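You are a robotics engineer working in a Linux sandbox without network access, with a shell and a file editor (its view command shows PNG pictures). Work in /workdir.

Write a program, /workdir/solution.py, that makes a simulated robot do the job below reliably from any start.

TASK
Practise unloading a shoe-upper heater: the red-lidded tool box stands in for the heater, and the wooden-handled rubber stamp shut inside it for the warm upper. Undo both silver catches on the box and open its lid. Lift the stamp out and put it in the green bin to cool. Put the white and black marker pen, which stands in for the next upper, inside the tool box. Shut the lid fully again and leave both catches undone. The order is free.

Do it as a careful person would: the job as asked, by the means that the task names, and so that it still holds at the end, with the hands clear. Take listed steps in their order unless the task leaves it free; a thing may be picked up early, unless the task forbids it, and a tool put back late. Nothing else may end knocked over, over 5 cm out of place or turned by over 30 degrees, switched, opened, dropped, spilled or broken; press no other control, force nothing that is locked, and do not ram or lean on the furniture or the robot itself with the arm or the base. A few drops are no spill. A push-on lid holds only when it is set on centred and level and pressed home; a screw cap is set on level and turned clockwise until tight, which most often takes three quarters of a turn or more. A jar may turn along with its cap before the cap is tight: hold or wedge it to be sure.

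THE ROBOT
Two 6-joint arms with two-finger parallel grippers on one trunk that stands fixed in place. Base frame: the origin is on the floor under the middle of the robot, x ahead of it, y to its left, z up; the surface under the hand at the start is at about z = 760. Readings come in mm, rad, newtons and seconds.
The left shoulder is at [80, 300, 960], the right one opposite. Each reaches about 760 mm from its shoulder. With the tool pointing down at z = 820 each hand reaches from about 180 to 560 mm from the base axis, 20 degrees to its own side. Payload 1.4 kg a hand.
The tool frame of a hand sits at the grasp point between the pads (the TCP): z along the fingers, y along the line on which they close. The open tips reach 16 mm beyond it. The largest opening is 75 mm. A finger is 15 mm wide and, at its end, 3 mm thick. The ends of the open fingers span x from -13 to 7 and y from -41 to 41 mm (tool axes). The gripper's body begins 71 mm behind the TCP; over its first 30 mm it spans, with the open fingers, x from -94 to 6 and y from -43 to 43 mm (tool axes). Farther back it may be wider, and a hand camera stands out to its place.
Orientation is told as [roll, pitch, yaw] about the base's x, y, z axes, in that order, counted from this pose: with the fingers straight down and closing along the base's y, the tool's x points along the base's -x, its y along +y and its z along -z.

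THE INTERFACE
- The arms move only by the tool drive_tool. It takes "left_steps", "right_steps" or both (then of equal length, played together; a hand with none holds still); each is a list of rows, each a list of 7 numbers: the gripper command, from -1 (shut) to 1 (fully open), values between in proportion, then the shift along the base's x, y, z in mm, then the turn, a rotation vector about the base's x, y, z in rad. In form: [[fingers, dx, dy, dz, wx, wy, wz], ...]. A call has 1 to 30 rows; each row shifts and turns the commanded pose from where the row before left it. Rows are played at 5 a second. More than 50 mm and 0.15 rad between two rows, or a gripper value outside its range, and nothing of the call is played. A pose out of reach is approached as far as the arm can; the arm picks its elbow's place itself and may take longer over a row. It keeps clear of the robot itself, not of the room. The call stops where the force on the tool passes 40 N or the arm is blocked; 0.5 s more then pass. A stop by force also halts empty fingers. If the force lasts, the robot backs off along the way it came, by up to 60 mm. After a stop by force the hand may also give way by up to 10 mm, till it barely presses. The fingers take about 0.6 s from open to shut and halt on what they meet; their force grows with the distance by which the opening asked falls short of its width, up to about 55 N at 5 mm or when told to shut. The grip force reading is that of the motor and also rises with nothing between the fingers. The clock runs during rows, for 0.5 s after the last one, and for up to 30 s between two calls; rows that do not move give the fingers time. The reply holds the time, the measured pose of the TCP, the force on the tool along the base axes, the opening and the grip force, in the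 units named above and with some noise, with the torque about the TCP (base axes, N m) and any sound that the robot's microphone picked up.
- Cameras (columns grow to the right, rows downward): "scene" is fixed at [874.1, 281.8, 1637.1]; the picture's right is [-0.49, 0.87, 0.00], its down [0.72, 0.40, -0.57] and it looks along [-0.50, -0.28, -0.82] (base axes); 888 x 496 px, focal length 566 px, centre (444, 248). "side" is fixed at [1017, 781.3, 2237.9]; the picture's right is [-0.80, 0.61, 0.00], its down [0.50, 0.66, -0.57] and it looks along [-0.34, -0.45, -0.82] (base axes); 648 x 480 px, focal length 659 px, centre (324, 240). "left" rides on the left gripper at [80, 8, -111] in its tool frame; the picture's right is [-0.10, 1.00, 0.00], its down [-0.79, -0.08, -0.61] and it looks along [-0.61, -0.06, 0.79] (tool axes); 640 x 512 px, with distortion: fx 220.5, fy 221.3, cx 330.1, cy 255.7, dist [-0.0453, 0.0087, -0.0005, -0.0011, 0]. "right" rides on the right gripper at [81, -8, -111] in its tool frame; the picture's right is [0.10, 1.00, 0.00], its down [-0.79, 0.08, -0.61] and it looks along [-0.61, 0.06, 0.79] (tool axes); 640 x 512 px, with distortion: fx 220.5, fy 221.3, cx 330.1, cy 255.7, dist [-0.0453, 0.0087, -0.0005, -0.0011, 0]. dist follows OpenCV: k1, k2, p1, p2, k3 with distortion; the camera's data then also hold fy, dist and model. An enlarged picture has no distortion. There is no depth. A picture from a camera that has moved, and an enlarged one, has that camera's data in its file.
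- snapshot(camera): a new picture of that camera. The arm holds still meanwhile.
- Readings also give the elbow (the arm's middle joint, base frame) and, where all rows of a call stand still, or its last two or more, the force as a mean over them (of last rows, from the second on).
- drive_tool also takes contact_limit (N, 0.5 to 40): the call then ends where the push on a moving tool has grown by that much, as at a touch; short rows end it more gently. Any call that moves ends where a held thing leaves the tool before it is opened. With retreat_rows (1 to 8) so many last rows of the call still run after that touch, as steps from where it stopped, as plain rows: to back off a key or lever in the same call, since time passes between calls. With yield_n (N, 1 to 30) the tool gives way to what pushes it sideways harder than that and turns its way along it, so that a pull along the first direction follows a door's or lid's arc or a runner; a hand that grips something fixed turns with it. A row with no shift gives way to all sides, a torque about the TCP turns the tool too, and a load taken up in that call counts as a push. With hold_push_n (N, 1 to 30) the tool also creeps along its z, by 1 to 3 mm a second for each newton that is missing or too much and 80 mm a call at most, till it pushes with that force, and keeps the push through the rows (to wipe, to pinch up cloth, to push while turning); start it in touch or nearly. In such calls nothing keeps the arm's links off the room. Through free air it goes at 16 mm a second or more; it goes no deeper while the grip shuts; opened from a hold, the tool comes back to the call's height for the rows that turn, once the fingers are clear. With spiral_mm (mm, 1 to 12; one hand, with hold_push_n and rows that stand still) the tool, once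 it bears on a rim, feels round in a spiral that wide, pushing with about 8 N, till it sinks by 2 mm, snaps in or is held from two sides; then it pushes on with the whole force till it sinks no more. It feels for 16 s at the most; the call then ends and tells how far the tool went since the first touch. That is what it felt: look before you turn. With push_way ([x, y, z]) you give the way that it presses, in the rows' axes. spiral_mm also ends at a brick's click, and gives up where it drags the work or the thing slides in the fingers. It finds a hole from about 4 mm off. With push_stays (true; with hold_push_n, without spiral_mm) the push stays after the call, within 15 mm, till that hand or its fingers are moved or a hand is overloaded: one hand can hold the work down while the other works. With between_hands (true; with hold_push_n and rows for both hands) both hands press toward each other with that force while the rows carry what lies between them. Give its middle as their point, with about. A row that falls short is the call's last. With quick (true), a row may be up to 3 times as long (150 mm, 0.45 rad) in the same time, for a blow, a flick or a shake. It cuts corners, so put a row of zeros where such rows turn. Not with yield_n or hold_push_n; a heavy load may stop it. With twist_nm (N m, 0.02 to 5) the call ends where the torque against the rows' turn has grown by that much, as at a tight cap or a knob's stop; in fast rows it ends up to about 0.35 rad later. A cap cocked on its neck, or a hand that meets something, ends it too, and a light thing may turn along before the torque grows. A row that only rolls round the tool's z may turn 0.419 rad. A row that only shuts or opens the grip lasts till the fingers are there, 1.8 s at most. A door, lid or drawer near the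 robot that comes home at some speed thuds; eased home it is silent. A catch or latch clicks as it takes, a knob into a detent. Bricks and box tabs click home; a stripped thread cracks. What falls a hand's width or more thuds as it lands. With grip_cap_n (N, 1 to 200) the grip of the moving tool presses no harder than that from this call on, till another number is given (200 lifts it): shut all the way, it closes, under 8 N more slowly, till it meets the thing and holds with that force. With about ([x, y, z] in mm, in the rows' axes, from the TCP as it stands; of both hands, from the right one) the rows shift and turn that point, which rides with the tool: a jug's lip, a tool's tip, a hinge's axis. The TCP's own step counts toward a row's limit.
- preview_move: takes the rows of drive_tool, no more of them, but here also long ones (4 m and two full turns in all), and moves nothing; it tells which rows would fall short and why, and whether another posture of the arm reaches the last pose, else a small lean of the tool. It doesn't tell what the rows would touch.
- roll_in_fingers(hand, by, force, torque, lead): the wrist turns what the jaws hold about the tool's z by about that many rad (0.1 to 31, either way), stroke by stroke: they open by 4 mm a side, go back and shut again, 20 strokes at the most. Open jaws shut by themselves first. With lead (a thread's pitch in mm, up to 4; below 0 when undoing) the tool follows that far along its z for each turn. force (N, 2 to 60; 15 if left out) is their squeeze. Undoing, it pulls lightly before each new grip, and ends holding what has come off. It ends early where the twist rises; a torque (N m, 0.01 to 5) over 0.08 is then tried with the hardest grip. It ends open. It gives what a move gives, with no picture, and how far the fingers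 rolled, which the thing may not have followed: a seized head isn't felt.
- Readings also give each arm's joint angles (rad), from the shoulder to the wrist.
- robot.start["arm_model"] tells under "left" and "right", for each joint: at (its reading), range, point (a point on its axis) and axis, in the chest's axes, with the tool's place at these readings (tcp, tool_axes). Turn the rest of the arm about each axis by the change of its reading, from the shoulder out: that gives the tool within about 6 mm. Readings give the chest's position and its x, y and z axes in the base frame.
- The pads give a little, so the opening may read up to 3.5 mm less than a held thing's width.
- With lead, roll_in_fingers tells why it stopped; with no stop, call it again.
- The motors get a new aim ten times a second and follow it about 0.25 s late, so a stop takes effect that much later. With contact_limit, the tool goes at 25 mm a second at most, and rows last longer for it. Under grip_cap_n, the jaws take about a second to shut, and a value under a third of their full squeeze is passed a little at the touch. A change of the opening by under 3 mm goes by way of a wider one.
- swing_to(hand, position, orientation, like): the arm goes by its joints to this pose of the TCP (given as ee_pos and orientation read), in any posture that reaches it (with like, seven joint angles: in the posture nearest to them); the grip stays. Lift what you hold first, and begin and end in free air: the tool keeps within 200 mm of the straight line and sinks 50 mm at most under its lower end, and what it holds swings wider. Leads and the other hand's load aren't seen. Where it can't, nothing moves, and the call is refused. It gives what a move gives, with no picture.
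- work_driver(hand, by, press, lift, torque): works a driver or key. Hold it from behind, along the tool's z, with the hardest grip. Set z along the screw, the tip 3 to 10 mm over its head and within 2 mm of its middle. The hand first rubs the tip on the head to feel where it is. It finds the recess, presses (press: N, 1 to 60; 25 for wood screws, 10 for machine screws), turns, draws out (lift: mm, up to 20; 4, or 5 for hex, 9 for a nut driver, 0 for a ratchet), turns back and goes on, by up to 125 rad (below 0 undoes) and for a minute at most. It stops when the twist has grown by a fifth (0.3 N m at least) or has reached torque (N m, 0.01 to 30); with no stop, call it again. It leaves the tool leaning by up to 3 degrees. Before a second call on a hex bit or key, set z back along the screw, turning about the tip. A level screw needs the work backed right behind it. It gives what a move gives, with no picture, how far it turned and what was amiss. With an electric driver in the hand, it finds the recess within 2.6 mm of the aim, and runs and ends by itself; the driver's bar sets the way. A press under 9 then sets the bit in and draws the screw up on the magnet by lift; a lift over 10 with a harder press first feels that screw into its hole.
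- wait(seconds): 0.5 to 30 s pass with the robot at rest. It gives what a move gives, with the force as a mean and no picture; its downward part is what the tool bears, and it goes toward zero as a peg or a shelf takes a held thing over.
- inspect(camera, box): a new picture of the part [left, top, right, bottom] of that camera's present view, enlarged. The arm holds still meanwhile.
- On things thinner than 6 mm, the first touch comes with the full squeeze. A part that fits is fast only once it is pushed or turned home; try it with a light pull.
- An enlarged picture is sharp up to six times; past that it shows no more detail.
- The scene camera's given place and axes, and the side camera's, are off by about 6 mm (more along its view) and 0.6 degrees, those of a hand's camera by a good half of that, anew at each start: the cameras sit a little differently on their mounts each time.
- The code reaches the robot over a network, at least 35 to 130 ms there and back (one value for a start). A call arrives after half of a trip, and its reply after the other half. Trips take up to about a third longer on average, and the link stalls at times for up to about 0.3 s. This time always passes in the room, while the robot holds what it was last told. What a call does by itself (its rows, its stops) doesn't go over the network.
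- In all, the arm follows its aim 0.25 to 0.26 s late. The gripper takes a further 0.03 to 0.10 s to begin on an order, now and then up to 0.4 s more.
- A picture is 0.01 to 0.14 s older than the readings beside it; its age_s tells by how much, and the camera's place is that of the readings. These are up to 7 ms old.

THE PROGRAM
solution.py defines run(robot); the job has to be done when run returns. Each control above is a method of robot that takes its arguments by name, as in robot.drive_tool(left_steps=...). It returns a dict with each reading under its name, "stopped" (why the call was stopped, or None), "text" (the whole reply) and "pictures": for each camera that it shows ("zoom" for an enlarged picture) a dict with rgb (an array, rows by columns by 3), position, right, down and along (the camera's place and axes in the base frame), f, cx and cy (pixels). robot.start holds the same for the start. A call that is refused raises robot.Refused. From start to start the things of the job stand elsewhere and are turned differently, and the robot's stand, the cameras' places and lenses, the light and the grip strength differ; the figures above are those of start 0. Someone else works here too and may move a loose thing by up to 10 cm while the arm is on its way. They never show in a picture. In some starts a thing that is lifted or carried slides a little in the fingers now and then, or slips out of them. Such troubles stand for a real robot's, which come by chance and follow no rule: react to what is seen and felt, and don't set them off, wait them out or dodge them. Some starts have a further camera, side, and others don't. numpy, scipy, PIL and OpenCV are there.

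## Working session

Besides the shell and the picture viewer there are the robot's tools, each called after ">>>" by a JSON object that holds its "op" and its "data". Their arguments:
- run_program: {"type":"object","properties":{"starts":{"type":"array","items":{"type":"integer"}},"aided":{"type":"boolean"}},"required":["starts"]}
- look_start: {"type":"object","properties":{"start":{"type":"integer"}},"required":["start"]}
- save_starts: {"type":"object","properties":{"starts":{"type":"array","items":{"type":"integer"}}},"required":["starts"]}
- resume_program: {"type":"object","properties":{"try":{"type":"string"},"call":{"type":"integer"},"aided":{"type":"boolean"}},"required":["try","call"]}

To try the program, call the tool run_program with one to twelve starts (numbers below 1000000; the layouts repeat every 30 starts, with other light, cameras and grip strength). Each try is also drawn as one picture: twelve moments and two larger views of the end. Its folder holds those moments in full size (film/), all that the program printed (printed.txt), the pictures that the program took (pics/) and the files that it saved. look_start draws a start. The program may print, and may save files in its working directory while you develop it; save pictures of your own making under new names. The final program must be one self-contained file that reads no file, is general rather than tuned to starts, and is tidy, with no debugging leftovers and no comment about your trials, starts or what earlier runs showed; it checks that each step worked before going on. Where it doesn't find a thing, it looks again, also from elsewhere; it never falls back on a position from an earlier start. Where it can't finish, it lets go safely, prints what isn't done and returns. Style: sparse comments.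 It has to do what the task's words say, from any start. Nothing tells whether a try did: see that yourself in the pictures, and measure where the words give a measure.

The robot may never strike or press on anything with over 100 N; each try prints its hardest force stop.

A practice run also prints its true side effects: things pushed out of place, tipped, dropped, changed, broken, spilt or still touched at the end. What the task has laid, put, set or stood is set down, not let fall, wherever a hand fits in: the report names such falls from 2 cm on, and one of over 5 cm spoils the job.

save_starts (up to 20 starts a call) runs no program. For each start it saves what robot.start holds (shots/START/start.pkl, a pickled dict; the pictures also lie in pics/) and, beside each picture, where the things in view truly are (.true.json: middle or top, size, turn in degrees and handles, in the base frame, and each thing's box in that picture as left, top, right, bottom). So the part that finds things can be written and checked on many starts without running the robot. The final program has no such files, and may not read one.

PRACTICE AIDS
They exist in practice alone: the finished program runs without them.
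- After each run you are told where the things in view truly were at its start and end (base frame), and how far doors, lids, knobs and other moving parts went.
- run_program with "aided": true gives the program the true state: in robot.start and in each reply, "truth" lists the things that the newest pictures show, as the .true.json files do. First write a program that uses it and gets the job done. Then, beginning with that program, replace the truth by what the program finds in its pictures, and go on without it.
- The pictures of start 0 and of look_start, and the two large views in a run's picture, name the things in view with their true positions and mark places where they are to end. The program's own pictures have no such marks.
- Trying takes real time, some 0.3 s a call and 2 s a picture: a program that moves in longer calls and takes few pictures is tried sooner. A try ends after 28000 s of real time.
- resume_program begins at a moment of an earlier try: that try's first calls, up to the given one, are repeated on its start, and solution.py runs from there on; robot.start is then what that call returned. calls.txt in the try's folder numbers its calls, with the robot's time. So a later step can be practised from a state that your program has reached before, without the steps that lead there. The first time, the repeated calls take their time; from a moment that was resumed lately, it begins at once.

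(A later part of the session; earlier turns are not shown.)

```bash
cd /workdir && cat src/lid.py src/job.py src/dbg.py
```

```text
LID_RADIUS, LID_BALANCE, LID_WEIGHT = 208.0, 70.0, 3.4


def cheapest(options, complaint):
    """Of (costs, ...) tuples, the one with the lowest cost, with that cost's index in place of the costs."""
    costs, *rest = min(options, key=lambda option: option[0].min())
    note("   cheapest", complaint, [round(float(option[0].min()), 1) for option in options])
    if np.isinf(costs.min()):
        raise Trouble(complaint)
    return (costs.argmin(), *rest)


def catch_is_undone(scene, view, x):
    """Under the rim, a fastened catch shows bright against the dark body."""
    def brightness(across):
        points = np.stack(grid(x + np.array(across), [-104], np.arange(110, 120)), 1)
        return np.median(view.sample(view.project(apply(scene.box, points))).max(-1)) + 5

    contrast = brightness([-8, -4, 0, 4, 8]) / brightness([-32, -28, 28, 32])
    note("catch", x, round(contrast, 2), truth(scene))
    return contrast < 1.4


def undo_catch(scene, x):
    """Presses the catch's tab until it snaps out, then folds the catch down."""
    rig = scene.rig
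    tilt, heading = grid([35, 45, 55, 65], np.arange(-30, 31, 10))
    stops = [[x, -150, 200], [x, -121, 158], [x, -121, 142], [x, -160, 160], [x, -127, 138], [x, -142, 104]]
    moves = with_tip(leaning(tilt, heading)[:, None], np.array(stops))
    cost = np.abs(tilt - 45) / 20 + np.abs(heading) / 20
    k, hand = cheapest([(scene.space(hand).rate(scene.box @ moves, cost + 5 * (hand == "right")), hand) for hand in SIDE],
                       "a catch is out of reach")
    above, over, tab, aside, behind, down = moves[k]
    scene.reach(hand, scene.box @ above)
    if catch_is_undone(scene, rig.look(hand), x):
        return
    rig.set_fingers(hand, 0, 10)
    for aim_y in (0, 3, -3, 5):
        rig.glide(hand, scene.box @ over)
        rig.look(hand)
        rig.settle(hand, scene.box @ shifted(over, [0, aim_y, 0]))
        pressed = scene.box @ shifted(tab, [0, aim_y, 0])
        rig.glide(hand, pressed, 6)
        for force in (3, 5, 6.5, 8, 10, 12):
            rig.track(hand, [pressed], scene.box[:3, :3] @ [0, -0.5 * (force - 3), -force])
            if apply(inverse(scene.box) @ rig.tool(hand), TIP)[1] < -135:
                break
        note(f"snap {force}", apply(inverse(scene.box) @ rig.tool(hand), TIP))
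        for T, step in ((aside, 20), (over, 20), (behind, 12), (down, 8), (above, 25)):
            rig.glide(hand, scene.box @ T, step)
        scene.belief.loosen("box", [1, 1, 0.004])
        if catch_is_undone(scene, rig.look(hand), x):
            rig.set_fingers(hand, FULL_OPENING)
            return
    raise Trouble("a catch stays fastened")


def at_lid_edge(grip, angle, depth, opening, tilt=None):
    """The tool astride the lid's front wall, whose edge lies on the lower pad that far from its tip."""
    x, roll, low_heading, high_heading, high_tilt = grip
    if tilt is None:
        tilt = np.interp(angle, [4, 15, 45, 62, 72, 85], [72, 90, 92, 100, 100, 92])
        tilt = tilt + (high_tilt - 92) * ramp(angle, 85, 105)
    heading = low_heading + (high_heading - low_heading) * ramp(angle, 50, 105)
    R = euler("XZX", tilt - 90, heading, 0) @ leaning(90, 0, roll)
    pad = np.stack(np.broadcast_arrays(0, -np.sign(R[..., 2, 1]) * opening / 2, 16 - depth), -1)
    edge = np.stack(np.broadcast_arrays(x, HINGE[1] - LID_RADIUS, RIM_Z), -1)
    return with_tip(R, apply(lid_pose(np.radians(angle)), edge), pad)


class LidStroke:
    """One hand's way with the lid's edge round the hinge."""

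    def __init__(self, scene, places, ends):
        self.scene, self.rig = scene, scene.rig
        grips = np.array(grid(places, [90, -90], [-15, 0, 15, 30], np.arange(-20, 41, 10), [72, 80, 88]), float)
        x, roll, low_heading, high_heading, high_tilt = grips
        options = []
        for hand, widest in product(SIDE, ends):
            cost = ((x != 0) + (roll < 0) / 4 + (low_heading / 15) ** 2 + (high_heading / 30) ** 2
                    + ((high_heading - low_heading) / 30) ** 2 + (high_tilt - 72) / 30 + (105 - widest) / 7)
            for angle, depths, opening in ((widest, (-25, 28), 45), (62, (30,), 20), (30, (32,), 75), (1, (-30, 10), 75)):
                space = scene.space(hand, np.radians(angle))
                space.opening = opening
                moves = np.stack([at_lid_edge(grips, angle, depth, opening) for depth in depths], 1)
                cost = cost + space.rate(scene.box @ moves, np.where(np.isinf(cost), np.inf, 0), arm_room=3) / 2
            options.append((cost, hand, widest))
        k, self.hand, self.widest = cheapest(options, "the lid is out of reach")
        self.grip = grips[:, k]
        note("stroke", self.hand, self.grip)

    def pose(self, angle, depth, opening=FULL_OPENING, tilt=None, shift=(0, 0, 0)):
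        return self.scene.box @ shifted(at_lid_edge(self.grip, angle, depth, opening, tilt), shift)

    def bearing(self, angle, ahead):
        """The force that holds the lid, sloping that much toward the hinge."""
        a = np.radians(angle)
        moment = LID_WEIGHT * np.sin(np.radians(LID_BALANCE) - a)
        return self.scene.box[:3, :3] @ [0, ahead, 1] * moment / (np.cos(a) + ahead * np.sin(a))

    def carry(self, angle, depth, opening=FULL_OPENING, ahead=0.0, tilt=None, share=1.0):
        """Moves with the lid's edge resting on the lower pad."""
        self.rig.glide(self.hand, self.pose(angle, depth, opening, tilt), 8, share * self.bearing(angle, ahead), opening)
        note_lid(self, ("carry", angle, depth))

    def swing(self, angle, depth):
        """Moves with the lid's wall pinched. A pinch that thins as the wall turns in it stops a move, harmlessly."""
        for _ in range(4):
            try:
                T = self.pose(angle, depth, self.rig.opening(self.hand))
                self.rig.glide(self.hand, T, 6, self.bearing(angle, np.tan(np.radians(angle))))
                note_lid(self, ("swing", angle, depth))
                return
            except Slip:
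                continue

    def depth(self):
        """How far from its tip the lower pad meets the arc of the lid's edge."""
        T = inverse(self.scene.box) @ self.rig.tool(self.hand)
        tip = (apply(T, [0, -np.sign(T[2, 1]) * self.rig.opening(self.hand) / 2, 16]) - HINGE)[1:]
        depths = np.arange(0, 48)
        return depths[np.abs(np.linalg.norm(tip - np.outer(depths, T[1:3, 2]), axis=1) - LID_RADIUS).argmin()]


def open_lid(scene):
    """Lifts the lid on one pad, pinches its wall before it tips over, and lays it back."""
    stroke = LidStroke(scene, [0], [101, 95, 88, 82])
    rig, hand, widest = scene.rig, stroke.hand, stroke.widest
    scene.reach(hand, stroke.pose(0, 0, shift=[0, -38, 27]))
    rig.look(hand)
    rig.glide(hand, stroke.pose(0, 0, shift=[0, -23, -11]))
    rig.look(hand)
    rig.settle(hand, stroke.pose(0, 0, shift=[0, -23, -11]))
    rig.glide(hand, stroke.pose(0, 0, shift=[0, -3, -10]), 6)
    inward = scene.box[:3, :3] @ [0, 1.3, 0]
    rig.track(hand, [stroke.pose(0, 0, shift=[0, -2, -8])], inward)
    rig.track(hand, [stroke.pose(0, 0, shift=[0, -2, z]) for z in (-3, 0)], inward + np.outer([1.5, 3], UP))
    for angle in (4, 10, 20, 30):
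        a = np.radians(angle)
        rig.glide(hand, stroke.pose(angle, -1), 10, stroke.bearing(angle, np.tan(a)) + inward * np.cos(a) - 1.3 * UP * np.sin(a))
        note_lid(stroke, ("lift", angle))
        if abs((rig.tool(hand) - stroke.pose(angle, -1))[2, 3] + 2) > 12:
            rig.glide(hand, stroke.pose(0, 0, shift=[0, -45, 3.6 * angle - 14]), 15)
            scene.read_lid(hand)
            raise Trouble("the lid doesn't come up with the finger")
    rig.set_fingers(hand, FULL_OPENING, 8)
    stroke.carry(42, max(stroke.depth(), 20), 60, 0.5)
    stroke.carry(54, max(stroke.depth(), 24), 45, 0.5)
    stroke.carry(62, max(stroke.depth(), 26), 32, 0.5)
    rig.glide(hand, stroke.pose(64, 28, 18), opening=18)
    note_lid(stroke, "narrow")
    rig.set_fingers(hand, 0, 8)
    note_lid(stroke, "pinch")
    for angle in (72, 80):
        stroke.swing(angle, 28)
    rig.set_fingers(hand, 0, 18)
    for angle in ((80 + widest) / 2, widest):
        stroke.swing(angle, 28)
    rig.set_fingers(hand, 50)
    rig.glide(hand, stroke.pose(widest, -50, 35), 20)
    rig.set_fingers(hand, FULL_OPENING)
    scene.read_lid(hand)
    if not scene.lid_is_open:
        raise Trouble("the lid didn't open")


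def shut_lid(scene):
    """Draws the lid over its balance in a pinch, lowers it on one pad and slips that out at the rim."""
    stroke = LidStroke(scene, [0, 20, -20, 65, -65, 155, -155], [105])
    rig, hand = scene.rig, stroke.hand
    wall = 12 if abs(stroke.grip[0]) < 35 else 3
    astride = [0, 0, wall / 2 - 20]
    scene.reach(hand, stroke.pose(105, -35, 45, shift=astride))
    rig.look(hand)
    rig.set_fingers(hand, 45)
    rig.settle(hand, stroke.pose(105, -35, 45, shift=astride), 3)
    rig.glide(hand, stroke.pose(105, 25, 45, shift=astride))
    rig.set_fingers(hand, 0, 25)
    note_lid(stroke, "pinch")
    for angle in (100, 94, 86):
        stroke.swing(angle, 23)
    rig.set_fingers(hand, 0, 10)
    for angle in (75, 64):
        stroke.swing(angle, 23)
    rig.set_fingers(hand, 0, 6)
    stroke.swing(55, 23)
    rig.asked[hand] = rig.opening(hand) + 3
    stroke.carry(46, max(stroke.depth(), 23) + 5, 45)
    stroke.carry(30, max(stroke.depth(), 28) + 2)
    depth = max(stroke.depth(), 28)
    stroke.carry(16, depth, tilt=82)
    scene.belief.reset("lid", np.radians(15), [0.05])
    scene.belief.loosen("box", [3, 3, 0.012])
    stroke.carry(12, depth, tilt=73)
    scene.belief.reset("lid", np.radians(12), [0.04])
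    rig.look("scene")
    rig.look(hand)
    note("half", np.degrees(scene.belief.lid), truth(scene))
    for angle, depth, share in ((9, 15, 1), (3, 12, 0.8), (1.2, 9, 0.5), (1, 4, 0.5), (1, 0, 0.5), (0.8, -4, 0.5), (0, -6, 0.3)):
        stroke.carry(angle, depth, tilt=73, share=share)
    rig.glide(hand, stroke.pose(0, -7, shift=[0, -2, -7]), 4)
    note_lid(stroke, "down")
    rig.glide(hand, stroke.pose(0, -7, shift=[0, -20, -7]), 8)
    rig.glide(hand, stroke.pose(0, -50), 15)
    scene.read_lid(hand)
    if scene.lid_is_open:
        raise Trouble("the lid didn't shut")
class Job:
    """Picks each next step from what is seen and held, so that a failed step is simply made up for."""

    def __init__(self, robot):
        self.scene = Scene(robot)
        self.rig = self.scene.rig
        self.surveyed = self.catches_undone = self.was_opened = False

    def undo_catches(self):
        for x in CATCH_X[::-1]:
            undo_catch(self.scene, x)
        self.catches_undone = True

    def open_box(self):
        scene = self.scene
        if not self.catches_undone:
            self.undo_catches()
        self.catches_undone = False
        open_lid(scene)
        if not self.was_opened:
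            views = [scene.look_from("left", [30, -110, 330], [20, 10, 20]), self.rig.look("scene")]
            scene.where[STAMP] = scene.spot(STAMP, views, scene.box[:3, 3], BOX_HALF[0])
            note("stamp", off(scene, STAMP))
            self.was_opened = True

    def pen_cost(self, lid):
        return min(option[0].min() for option in grasp_options(self.scene, PEN, lid))

    def deliver(self, hand):
        scene = self.scene
        if self.rig.held[hand].shape is STAMP:
            put(scene, hand, in_bin)
        elif not scene.lid_is_open:
            put(scene, hand, on_bench)
        elif hand == "right":
            pass_pen(scene, hand)
        else:
            put(scene, hand, in_box)

    def step(self):
        """Does what is due next; True once nothing is."""
        scene, rig = self.scene, self.rig
        for hand, held in rig.held.items():
            if held and not grips(rig, hand, held.shape):
                rig.held[hand] = None
            if not rig.held[hand] and rig.asked[hand] < FULL_OPENING:
                rig.set_fingers(hand, FULL_OPENING)
        holder = next((hand for hand in SIDE if rig.held[hand]), None)
        if not self.surveyed:
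            scene.survey()
            self.surveyed = True
        elif scene.where[BIN] is None:
            scene.seek(BIN)
        elif holder:
            self.deliver(holder)
        elif scene.stamp_is_in_bin() and scene.pen_is_in_box():
            if scene.lid_is_open:
                shut_lid(scene)
            elif not self.catches_undone:
                self.undo_catches()
            else:
                return True
        elif scene.lid_is_open and scene.where[STAMP] is None:
            scene.seek(STAMP)
        elif scene.lid_is_open and not scene.stamp_is_in_bin():
            pick(scene, STAMP)
        elif scene.where[PEN] is None:
            scene.seek(PEN)
        elif scene.lid_is_open:
            if np.isfinite(self.pen_cost(LID_OPEN)):
                pick(scene, PEN)
            else:
                shut_lid(scene)
        elif scene.pen_is_in_box() or self.pen_cost(LID_OPEN) < self.pen_cost(0) + 2:
            self.open_box()
        else:
            pick(scene, PEN)
        return False

    def work(self):
        troubles = 0
        for _ in range(60):
            try:
                checkpoint(self)
                if self.step():
                    break
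            except (Trouble, self.rig.robot.Refused) as trouble:
                print("Trouble:", trouble)
                note("TROUBLE", trouble)
                troubles += 1
                if troubles >= 4:
                    break
        for hand in SIDE:
            self.scene.swing(hand, REST)
import pickle, time
np.set_printoptions(precision=1, suppress=True, linewidth=170)
DBG = dict(views=[], calls=[], truth={}, out=open('notes.txt', 'w'), n=0)
def note(*a, level=1, view=None, camera=None, rig=None):
    if view is not None:
        DBG['views'].append(dict(n=DBG['n'], camera=camera, T=view.T.copy(), box=rig.belief.box, lid=rig.belief.lid, fitted=getattr(view,'fitted',None),
            q={h: rig.joints(h) for h in SIDE}, op={h: rig.opening(h) for h in SIDE}, load={h: bulk_of(rig.held[h]) for h in SIDE}))
        return
    print(DBG['n'], *a, file=DBG['out'], flush=True)
    if level < 1: print(*a)
class Recorder:
    def __init__(s, robot):
        s.r = robot; s.start = robot.start; s.Refused = robot.Refused; s.keep('start', {}, robot.start)
    def keep(s, name, kw, o):
        for t in o.get('truth', []): DBG['truth'][t['name']] = t
        c = {k: v for k, v in o.items() if k != 'pictures'}
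        c['pictures'] = {k: {a: b for a, b in p.items() if a != 'rgb'} for k, p in o.get('pictures', {}).items()}
        DBG['calls'].append((name, kw, c))
        if o.get('heard'): note('heard', o['heard'])
        if o.get('stopped'): note('stopped', o['stopped'])
    def __getattr__(s, name):
        def f(**kw):
            o = getattr(s.r, name)(**kw); DBG['n'] += 1; s.keep(name, kw, o); return o
        return f
def dump():
    pickle.dump({k: DBG[k] for k in ('views', 'calls')}, open('log.pkl', 'wb'))
TN = {'marker pen': 'marker pen', 'stamp': 'rubber stamp', 'green bin': 'counting bin'}
def off(scene, shape):
    T = scene.where[shape]; t = DBG['truth'].get(TN[shape.name])
    if T is None: return None
    s = f"{apply(inverse(scene.box), T[:3, 3])} up {T[2,2]:.1f}"
    if t: s += f" err {T[:3, 3] - t['centre']} yaw {(np.degrees(np.arctan2(T[1, 0], T[0, 0])) - t['yaw'] + 90) % 180 - 90:.0f}"
    return s
def truth(scene):
    T = DBG['truth']; b = scene.box
    s = f"box {b[:2, 3]} {np.degrees(np.arctan2(b[1, 0], b[0, 0])):.1f}"
    if 'tool box lid' in T and 'tool box' in T:
        a = np.radians(T['tool box']['yaw']); p = np.array(T['tool box lid']['pivot'])[:2] - 106 * np.array([-np.sin(a), np.cos(a)])
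        s += f" true {p} {T['tool box']['yaw']} " + str([T[n]['now'] for n in ['left tool box catch', 'right tool box catch', 'tool box lid'] if n in T])
    return s
def note_lid(st, tag):
    rig, h = st.rig, st.hand
    if DBG.get('lidpics'): rig.robot.snapshot(camera='scene')
    T = inverse(st.scene.box) @ rig.tool(h); tip = apply(T, [0, -np.sign(T[2, 1]) * rig.opening(h) / 2, 16]); e = tip - st.depth() * T[:3, 2] - HINGE
    note('@', tag, 'tip', tip, 'depth', st.depth(), f'a {np.degrees(np.arctan2(e[2], -e[1])):.1f}', 'lag', (rig.lag(h) @ st.scene.box[:3, :3])[1:], rig.opening(h), truth(st.scene) if DBG.get('lidpics') else '')
def checkpoint(job):
    rig, sc = job.rig, job.scene; r = rig.robot
    st = dict(n=DBG['n'], job={k: v for k, v in job.__dict__.items() if k not in ('rig', 'scene')},
              scene={k: v for k, v in sc.__dict__.items() if k not in ('rig', 'belief', 'where', 'bench_views')}, where={s.name: T for s, T in sc.where.items()},
              rig={k: v for k, v in rig.__dict__.items() if k not in ('belief', 'robot', 'held', 'now')}, now={k: v for k, v in rig.now.items() if k != 'pictures'},
              held={h: v and (v.shape.name, *v[1:]) for h, v in rig.held.items()}, belief=rig.belief.__dict__)
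    pickle.dump(st, open(f"{DBG['n']}.ckpt", 'wb')); note('== checkpoint')
    if getattr(sc, 'bench_views', None) and not DBG.get('bv'): DBG['bv'] = 1; pickle.dump([v.__dict__ for v in sc.bench_views], open('bv.pkl', 'wb'))
def restore(robot, folder, n):
    import os
    st = pickle.load(open(f'/workdir/runs/{folder}/{n}.ckpt', 'rb')); S = {s.name: s for s in (PEN, STAMP, BIN)}
    r = Recorder(robot); r.start = dict(st['now'], pictures={c: None for c in st['rig']['fixed_cameras']}); job = Job(r); DBG['n'] = n
    job.__dict__.update(st['job']); job.scene.__dict__.update(st['scene']); job.rig.__dict__.update(st['rig']); job.rig.belief.__dict__.update(st['belief'])
    job.scene.where = {S[k]: T for k, T in st['where'].items()}; job.rig.held = {h: v and Held(S[v[0]], *v[1:]) for h, v in st['held'].items()}
    if os.path.exists(f'/workdir/runs/{folder}/bv.pkl'):
        for d in pickle.load(open(f'/workdir/runs/{folder}/bv.pkl', 'rb')):
            v = View.__new__(View); v.__dict__.update(d); job.scene.bench_views.append(v)
    return job
```

```bash
cd /workdir && cat src/scene.py src/carry.py src/grasps.py
```

```text
POSTURES = np.random.default_rng(2).uniform([-0.4, -0.4, 0.6, -1.3, 0.7, -1.7], [1.1, 1.3, 2.6, 1.4, 2.4, 1.7], (60000, 6))
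GAZE = unit([0, -0.4, 1])
# Places to look from and at, in the box's frame.
BOX_SIGHTS = [("left", [-60, -260, 380], [0, 0, 150]), ("left", [200, -260, 330], [0, 0, 150])]
BENCH_SIGHTS = [("right", [380, -60, 330], [240, 0, 40]), ("right", [310, 130, 330], [200, 130, 30])]
MORE_SIGHTS = [("right", [220, 150, 340], [120, 200, 0]), ("right", [330, 20, 230], [340, 80, 0]),
               ("left", [0, -90, 330], [0, 20, 0]), ("right", [120, -30, 330], [20, 0, 0]),
               ("left", [150, -230, 250], [180, -130, 0])]


def inside(frame, half, T):
    return T is not None and (np.abs(apply(inverse(frame), T[:3, 3])[:2]) < half).all()


class Scene:
    """What is known of the box and the things round it."""

    def __init__(self, robot):
        self.rig = Rig(robot)
        self.belief = self.rig.belief
        self.where = {PEN: None, STAMP: None, BIN: None}
        self.bench_views = []

    @property
    def box(self):
        return self.belief.box

    @property
    def lid_is_open(self):
        return self.belief.lid > 1

    def stamp_is_in_bin(self):
        return self.where[BIN] is not None and inside(self.where[BIN], BIN_HALF - 8, self.where[STAMP])

    def pen_is_in_box(self):
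        return inside(self.box, BOX_HALF - 8, self.where[PEN])

    def containers(self, lid=None):
        blocks = box_blocks(self.box, self.belief.lid if lid is None else lid)
        if self.where[BIN] is not None:
            blocks += tub(shifted(self.where[BIN], -UP * BIN_HEIGHT / 2), BIN_HALF, 4, FLOOR, BIN_HEIGHT)
        return blocks

    def space(self, hand, lid=None, without=None, mate_joints=REST):
        """The room for an arm; the cluttered back of the bench counts as solid."""
        blocks, back = self.containers(lid), 290.0
        for shape in (PEN, STAMP):
            T, balls = self.where[shape], shape.balls
            if T is not None:
                back = max(back, apply(inverse(self.box), T[:3, 3])[1] + 70)
                if shape is not without:
                    blocks.append(block(T, (balls[:, :3] - balls[:, 3:]).min(0), (balls[:, :3] + balls[:, 3:]).max(0)))
        blocks.append(block(self.box, [-900, back, 0], [600, 900, 420]))
        return Space(self.rig, hand, blocks, mate_joints)

    def swing(self, hand, q):
        if np.abs(self.rig.joints(hand) - q).max() > 0.03:
            self.space(hand, mate_joints=self.rig.joints(other(hand))).go(q)

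    def reach(self, hand, T):
        """Takes one tool to a pose through free air, with the other arm out of the way."""
        self.swing(other(hand), REST)
        self.swing(hand, joints_for(hand, T)[0])

    def look_from(self, hand, eye, target):
        eye, target = apply(self.box, [eye, target])
        C = tool_pose(hand, POSTURES) @ CAMERA_MOUNT[hand]
        askew = np.arccos((unit(target - C[:, :3, 3]) * (C[:, :3, :3] @ GAZE)).sum(1))
        cost = (np.linalg.norm(C[:, :3, 3] - eye, axis=1) / 60 + (askew / 0.3) ** 2
                + np.linalg.norm((POSTURES - self.rig.joints(hand)) * JOINT_COST, axis=1))
        T = tool_pose(hand, POSTURES[np.argsort(cost)[:1000]])
        cost = self.space(hand).rate(T[:, None], np.sort(cost)[:1000], 45, 35)
        if np.isinf(cost.min()):
            raise Trouble("there is no place to look from")
        self.reach(hand, T[cost.argmin()])
        return self.rig.look(hand)

    def overview(self):
        return [self.rig.look(camera) for camera in self.rig.fixed_cameras]

    def survey(self):
        rig = self.rig
        pictures = rig.robot.start["pictures"]
        place = find_box([View(pictures[camera]) for camera in rig.fixed_cameras])
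        if place is None:
            raise Trouble("the tool box can't be seen")
        self.belief.reset("box", place, [15, 15, 0.06])
        for camera in rig.fixed_cameras + list(SIDE):
            rig.look(camera, pictures[camera])
        self.bench_views = [self.look_from(*sight) for sight in BENCH_SIGHTS]
        for sight in BOX_SIGHTS:
            self.look_from(*sight)
        self.bench_views += self.overview()
        for shape in (BIN, PEN):
            self.where[shape] = self.spot(shape, self.bench_views, apply(self.box, [200, 50, 0]), 350)
            note("survey", shape.name, off(self, shape))

    def spot(self, shape, views, middle, reach):
        blocks = box_blocks(self.box, self.belief.lid) if shape is BIN else self.containers()
        return find(shape, views, blocks, middle, reach)

    def seek(self, shape):
        """Looks for a thing from one place after another."""
        for sight in BENCH_SIGHTS + MORE_SIGHTS:
            views = [self.look_from(*sight), self.rig.look("scene")]
            self.where[shape] = self.spot(shape, views, apply(self.box, [150, 30, 0]), 420)
            note("seek", shape.name, off(self, shape))
            if self.where[shape] is not None:
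                return
        raise Trouble(f"the {shape.name} can't be found")

    def look_again(self, hand, shapes, forget=True):
        """Finds things anew near where they were; a small one that isn't seen may be forgotten."""
        views = [self.rig.look(hand), self.rig.look("scene")]
        for shape in shapes:
            if self.where[shape] is not None:
                found = self.spot(shape, views, self.where[shape][:3, 3], 140)
                if found is not None or (forget and shape is not BIN):
                    self.where[shape] = found
                note("again", shape.name, found is not None and off(self, shape))

    def bareness(self, points):
        """From 0 to 1, how surely the bench is bare at these points; the pen's own place counts as bare."""
        wood, count = 0.0, 0.05
        for view in self.bench_views:
            pixels = view.project(points)
            shown = view.shows(pixels) & np.isinf(first_hit(self.containers(0), view.eye, unit(points - view.eye)))
            wood, count = wood + shown * woodness(view.sample(pixels)), count + shown
        return wood / count

    def read_lid(self, hand):
        """Tells from where the red is whether the lid is open or shut, and places the box anew."""
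        cameras = self.rig.fixed_cameras + [hand]
        pictures = [self.rig.picture(camera) for camera in cameras]
        views = [self.rig.look(camera, picture, False) for camera, picture in zip(cameras, pictures)]
        red = []
        for angle in (0, LID_OPEN):
            points = apply(self.box @ lid_pose(angle), np.stack(grid(np.arange(-170, 171, 10), np.arange(-90, 50, 10), [155]), 1))
            red.append(np.concatenate([redness(view.sample(view.project(points)))[view.shows(view.project(points))]
                                       for view in views] + [[0]]).mean())
        self.belief.reset("lid", LID_OPEN * (red[1] > red[0]), [0.002])
        for spread in ([3, 3, 0.012], [15, 15, 0.06]):
            self.belief.loosen("box", spread)
            if sum(self.rig.look(camera, picture).fitted for camera, picture in zip(cameras, pictures)) > 1:
                break
        note("read_lid", np.round(red, 2).tolist(), spread, truth(self))
GRIP_FORCE = 35
STOPS_ABOVE = (0, 32, 90)


def clearance_for(shape):
    return shape.widths[1] + 20


def rate_ways(space, tools, cost):
    """Costs of the ways down to tool poses; those that the hand already stands over come cheaper."""
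    moves = ways_up(tools, (8, *STOPS_ABOVE[1:]))
    now = space.rig.tool(space.hand)
    away = np.linalg.norm(moves[:, 1:, :3, 3] - now[:3, 3], axis=-1).min(1) / 30
    away += np.linalg.norm(moves[:, 0, :3, :3] - now[:3, :3], axis=(1, 2)) / 0.4
    return space.rate(moves, np.tile(cost, 2) + np.minimum(away, 1.0), 1, 8)


def grasp_options(scene, shape, lid=None):
    """For each hand: the costs of the grasps on a thing, the hand, the ways down to them and the thing in the tool."""
    grasps, cost, in_tool = GRASPS[shape](scene.where[shape])
    options = []
    for hand in SIDE:
        space = scene.space(hand, lid, shape)
        space.opening, space.load = clearance_for(shape), None
        options.append((rate_ways(space, grasps, cost), hand, ways_up(grasps, STOPS_ABOVE), np.tile(in_tool, (2, 1, 1))))
    return options


def place_option(scene, hand, held, places, cost, lid=None):
    tools = places @ inverse(held.in_tool)
    space = scene.space(hand, lid, held.shape)
    space.opening, space.load = clearance_for(held.shape) - 8, bulk_of(held)
    return rate_ways(space, tools, cost), hand, ways_up(tools, STOPS_ABOVE)


def in_bin(scene, hand, held, carried):
    x, y = grid([-8, 0, 8], [-24, -12, 0, 12, 24])
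    spots = apply(scene.where[BIN], np.c_[x, y, 0 * x + FLOOR - BIN_HEIGHT / 2])
    return place_option(scene, hand, held, *places_for(held, spots, (x / 10) ** 2 + (y / 25) ** 2, carried))


def in_box(scene, hand, held, carried):
    x, y = grid(np.arange(-75, 76, 25), np.arange(-30, 46, 15))
    spots = apply(scene.box, np.c_[x, y, 0 * x + FLOOR])
    return place_option(scene, hand, held, *places_for(held, spots, (x / 200) ** 2 + (y / 100) ** 2, carried))


def on_bench(scene, hand, held, carried):
    """Bare places beside the box that stay within reach when its lid is open."""
    x, y = grid(np.arange(240, 421, 15), np.arange(-90, 226, 15))
    places, cost = places_for(held, apply(scene.box, np.c_[x, y, 0 * x]), np.hypot(x - 290, y - 130) / 100, carried)
    keep = joints_for(hand, places @ inverse(held.in_tool))[1] > 0.15
    places, cost = places[keep], cost[keep]
    footprint = np.stack(grid(np.linspace(-1.15, 1.15, 9) * held.shape.size, [-24, 0, 24], [0]), 1)
    points = footprint @ np.swapaxes(places[:, :3, :3], 1, 2) + places[:, None, :3, 3]
    points[..., 2] = TABLE_Z
    cost = cost + 12 * (1 - scene.bareness(points)).mean(1)
    return place_option(scene, hand, held, places, cost, LID_OPEN)


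def plan_grasp(scene, shape):
    options = grasp_options(scene, shape)
    if shape is STAMP:
        for costs, hand, ways, in_tool in options:
            onward, total = {}, np.full(len(costs), np.inf)
            for k in np.argsort(costs):
                if costs[k] >= total.min() or len(onward) > 15:
                    break
                lie = tuple(in_tool[k, :3, 2].round(2) + 0.0)
                if lie not in onward:
                    onward[lie] = in_bin(scene, hand, Held(shape, in_tool[k]), scene.where[shape][:3, :3])[0].min() - 1
                total[k] = costs[k] + onward[lie]
            costs[:] = total
    k, hand, ways, in_tool = cheapest(options, f"the {shape.name} can't be grasped where it lies")
    note("   grasp", hand, k, in_tool[k, :3, 3], "z", ways[k, 0, :3, 2] @ scene.box[:3, :3] * 10, "y", ways[k, 0, :3, 1] @ scene.box[:3, :3] * 10)
    return hand, ways[k], in_tool[k]


def approach(scene, plan, shapes):
    """Brings a hand down a planned way to its last stop, looking and planning anew at each."""
    stop = None
    for _ in range(7):
        hand, way, *rest = plan()
        shift, angle = gap_between(scene.rig.tool(hand), way[stop or 2])
        stop = stop - 1 if stop and shift < 22 and angle < 0.3 else 2
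        if stop == 0:
            scene.rig.settle(hand, way[1])
            return (hand, way, *rest)
        if stop == 1:
            if not scene.rig.held[hand]:
                scene.rig.set_fingers(hand, clearance_for(shapes[-1]))
            scene.rig.glide(hand, way[1], 15)
        else:
            scene.reach(hand, way[2])
        scene.look_again(hand, shapes, forget=stop == 2)
        if scene.where[shapes[-1]] is None:
            raise Trouble(f"the {shapes[-1].name} is no longer where it was")
    raise Trouble(f"the hand doesn't get over the {shapes[-1].name}")


def grips(rig, hand, shape):
    return shape.widths[0] < rig.opening(hand) < shape.widths[1]


def pick(scene, shape):
    rig = scene.rig
    hand, way, in_tool = approach(scene, lambda: plan_grasp(scene, shape), (BIN, shape))
    rig.glide(hand, way[0], 8)
    if scene.where[shape][2, 3] < TABLE_Z + 30:
        rig.track(hand, [shifted(way[0], -2 * UP)], -1.5 * UP)
    else:
        rig.settle(hand, way[0], 2)
    note("down", (rig.tool(hand) - way[0])[:3, 3])
    rig.set_fingers(hand, 0, GRIP_FORCE)
    note("gripped", rig.opening(hand), (rig.tool(hand) - way[0])[:3, 3])
    if not grips(rig, hand, shape):
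        rig.set_fingers(hand, clearance_for(shape))
        rig.glide(hand, way[2], 15)
        raise Trouble(f"the grip missed the {shape.name}")
    rig.held[hand], scene.where[shape] = Held(shape, in_tool), None
    rig.glide(hand, way[2], 15)


def put(scene, hand, destination):
    """Sets down what a hand holds, lets go once it bears, and looks where it has come to rest."""
    rig, held = scene.rig, scene.rig.held[hand]
    carried = (rig.tool(hand) @ held.in_tool)[:3, :3]

    def plan():
        k, _, ways = cheapest([destination(scene, hand, held, carried)], f"there is no way to set the {held.shape.name} down")
        note("   place", apply(inverse(scene.box) @ ways[k, 0], held.in_tool[:3, 3]), "z", ways[k, 0, :3, 2] @ scene.box[:3, :3] * 10, "y", ways[k, 0, :3, 1] @ scene.box[:3, :3] * 10)
        return hand, ways[k]

    _, way = approach(scene, plan, (BIN,))
    rig.glide(hand, way[0], 8)
    rig.track(hand, [shifted(way[0], -3 * UP)], -1.0 * UP)
    note("set down", (rig.tool(hand) - way[0])[:3, 3], rig.lag(hand))
    if rig.tool(hand)[2, 3] > way[0, 2, 3] + 18:
        rig.glide(hand, way[2], 15)
        raise Trouble(f"the {held.shape.name} met something on its way down")
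    rig.set_fingers(hand, 0, 5)
    rig.release(hand, clearance_for(held.shape) - 8)
    scene.where[held.shape] = way[0] @ held.in_tool
    rig.glide(hand, way[2], 12)
    rig.set_fingers(hand, FULL_OPENING)
    scene.look_again(hand, (BIN, held.shape))


def plan_handover(scene, giver):
    """Poses of both tools with the pen between them over the box, and the pen's pose in the taker."""
    taker, in_giver = other(giver), scene.rig.held[giver].in_tool
    along, pitch, lean, flip = grid(np.arange(-48, 49, 8), [10, 20], [-125, -105, -90, 90, 105, 125], [0, 180])
    takes = on_pen(along, np.where(flip, 1, -1) * pitch, lean, flip, 13)
    given, radii = tool_balls(30)[:, :3], tool_balls(30)[:, 3]
    room = np.array([(np.linalg.norm(apply(in_giver @ T, tool_balls(50)[:, :3])[:, None] - given, axis=-1)
                      - radii[:, None] - radii).min() for T in takes])
    cost = (along / 40) ** 2 + ((np.abs(lean) - 90) / 40) ** 2 + np.where(room > 6, np.maximum(16 - room, 0) / 6, np.inf)
    best = [k for side in (-1, 1) for way in (0, 180)
            for k in np.argsort(np.where((np.sign(lean) == side) & (flip == way), cost, np.inf))[:2]]
    k, x, y, z, yaw, rise, roll = grid(best, [60, 130], [-70, -20], [190, 240], np.arange(0, 360, 20),
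                                       np.arange(-40, 41, 20), np.arange(-80, 81, 20))
    pens = scene.box @ pose(euler("ZYX", yaw, rise, roll), np.c_[x, y, z])
    moves = {giver: (pens @ inverse(in_giver))[:, None] @ pose(p=np.outer([0, -70], UP)),
             taker: (pens @ takes[k])[:, None] @ pose(p=np.outer([0, -70], UP))}
    cost = cost[k] + (rise / 60) ** 2 + (z - 190) / 100
    for hand in SIDE:
        q, slack = joints_for(hand, moves[hand])
        cost = np.where(slack.min(1) > 0.15, cost + np.linalg.norm((q[:, 0] - REST) * JOINT_COST, axis=1), np.inf)
    picks = np.argsort(cost)[:600]
    cost = cost[picks] + sum(scene.space(hand).rate(moves[hand][picks], np.zeros(len(picks)), 25, 25) for hand in SIDE)
    for n in picks[np.argsort(cost)[:np.isfinite(cost).sum()]]:
        (a, ra), (b, rb) = (arm_balls(hand, joints_for(hand, moves[hand][n, 0])[0], 30) for hand in SIDE)
        if (np.linalg.norm(a[FINGERS:, None] - b[FINGERS:], axis=-1) - ra[FINGERS:, None] - rb[FINGERS:]).min() > 20:
            note("handover", [v[k[n]] for v in (along, pitch, lean, flip, room.round())], [v[n] for v in (x, y, z, yaw, rise, roll)])
            return moves[giver][n], moves[taker][n], inverse(takes[k[n]]) @ pose(euler("XYZ", lean[k[n]], 0, 0))
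    raise Trouble("the hands can't meet to pass the pen")


def pass_pen(scene, giver):
    rig, taker = scene.rig, other(giver)
    (give, give_back), (take, take_back), in_taker = plan_handover(scene, giver)
    scene.reach(giver, give)
    rig.look(giver)
    rig.settle(giver, give)
    scene.swing(taker, joints_for(taker, take_back)[0])
    rig.look(taker)
    rig.set_fingers(taker, 50)
    take = rig.tool(giver) @ inverse(give) @ take
    rig.glide(taker, take)
    rig.settle(taker, take, 2)
    rig.set_fingers(taker, 0, GRIP_FORCE)
    note("taken", rig.opening(taker), rig.opening(giver), rig.lag(taker), rig.lag(giver))
    if not grips(rig, taker, PEN):
        rig.set_fingers(taker, 50)
        rig.glide(taker, take_back, 20)
        raise Trouble("the other hand missed the pen")
    rig.held[taker] = Held(PEN, in_taker)
    rig.release(giver, 32)
    rig.glide(giver, give_back, 20)
    rig.set_fingers(giver, FULL_OPENING)
TIP = np.array([3.0, 0.0, 16.0])
KNOB = np.array([0.0, 0.0, 23.0])
KNOB_IN_TOOL = np.array([-6.0, 0.0, 1.0])


def with_tip(R, point, tip=TIP):
    return pose(R, point - (R @ np.asarray(tip, float)[..., None])[..., 0])


def euler(order, *degrees):
    angles = np.stack(np.broadcast_arrays(*degrees), -1)
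    return Rotation.from_euler(order, angles.reshape(-1, 3), degrees=True).as_matrix().reshape(angles.shape + (3,))


def leaning(tilt, heading, roll=0.0):
    """Tool axes tilted from straight down toward a heading (from +y toward -x), the camera behind unless rolled."""
    return euler("ZXZ", heading, tilt, roll) @ axes(-UP, [-1, 0, 0])


def lowest_fingertip(R, opening):
    return (R @ cuboid([-4, -opening / 2 - 2.5, 16], [6, opening / 2 + 2.5, 16]).T)[..., 2, :].min(-1)


def on_pen(along, pitch, lean, flip, depth=None):
    """Tool poses in the pen's frame; without a depth, the fingertips just clear the bench."""
    R = euler("XYZ", lean, pitch, flip) @ axes(-UP, [0, 1, 0])
    back = (8 + lowest_fingertip(R, 17)) / R[:, 2, 2] if depth is None else np.full(len(R), 16.0 - depth)
    return pose(R, np.outer(along, [1, 0, 0]) - R[..., 2] * back[:, None])


def pen_grasps(T):
    """Tool poses on a lying pen, their cost, and the pen's pose in the tool once the jaws have turned it square."""
    along, pitch, lean, flip, skew = grid([-45, -22, 0, 22, 45], np.arange(-50, 51, 10), np.arange(-25, 26, 5),
                                          [0, 180], np.arange(-30, 31, 10))
    hold, spot = on_pen(along, pitch, lean, flip), np.outer(along, [1, 0, 0])
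    cost = ((np.abs(along) - 20) / 25) ** 2 + (pitch / 60) ** 2 + (lean / 13) ** 2 + (skew / 20) ** 2
    return (T @ with_tip(euler("ZXZ", skew, 0, 0), spot, spot) @ hold, cost,
            inverse(hold) @ pose(euler("XYZ", lean, 0, 0)))


def stamp_grasps(T):
    tilt, heading, roll = grid(np.arange(0, 56, 5), np.arange(0, 360, 10), np.arange(-180, 180, 30))
    R = leaning(tilt, heading, roll)
    knob = apply(T, KNOB)
    grasps = with_tip(R, knob + UP * 3 * (T[2, 2] < 0.7), KNOB_IN_TOOL)
    return grasps, (tilt / 45) ** 2 + (R[:, 2, 1] / 0.5) ** 2, inverse(grasps) @ T


GRASPS = {PEN: pen_grasps, STAMP: stamp_grasps}


def places_for(held, spots, spot_cost, carried):
    """Poses of a held thing, now with the axes carried, when it is set down on spots, and their cost."""
    leans = np.arange(-30, 31, 10) if held.shape is PEN else [0]
    k, yaw, lean = grid(np.arange(len(spots)), np.arange(0, 360, 7.5), leans)
    R = euler("ZXZ", yaw, lean, 0)
    if held.shape is STAMP:
        up = UP if carried[2, 2] > 0.6 else unit(carried[2] * [1, 1, 0])
        R = R @ axes(up, np.cross(up, [0.3, 0.5, 0.8])).T
    height = -(held.shape.balls[:, :3] @ R[:, 2].T - held.shape.balls[:, 3:]).min(0)
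    tools = pose(R) @ inverse(held.in_tool)
    height = np.maximum(height, -tools[:, 2, 3] - lowest_fingertip(tools[:, :3, :3], held.shape.widths[1]))
    return pose(R, spots[k] + np.outer(height, UP)), spot_cost[k] + (lean / 30) ** 2


def ways_up(T, heights):
    """For each pose, first the way straight up from it, then the way back along the fingers."""
    back = UP - (T[:, :3, 2] * [1, 1, 0]) / np.maximum(-T[:, 2:3, 2], 0.6)
    return np.concatenate([np.stack([shifted(T, height * way) for height in heights], 1) for way in (UP, back)])
```

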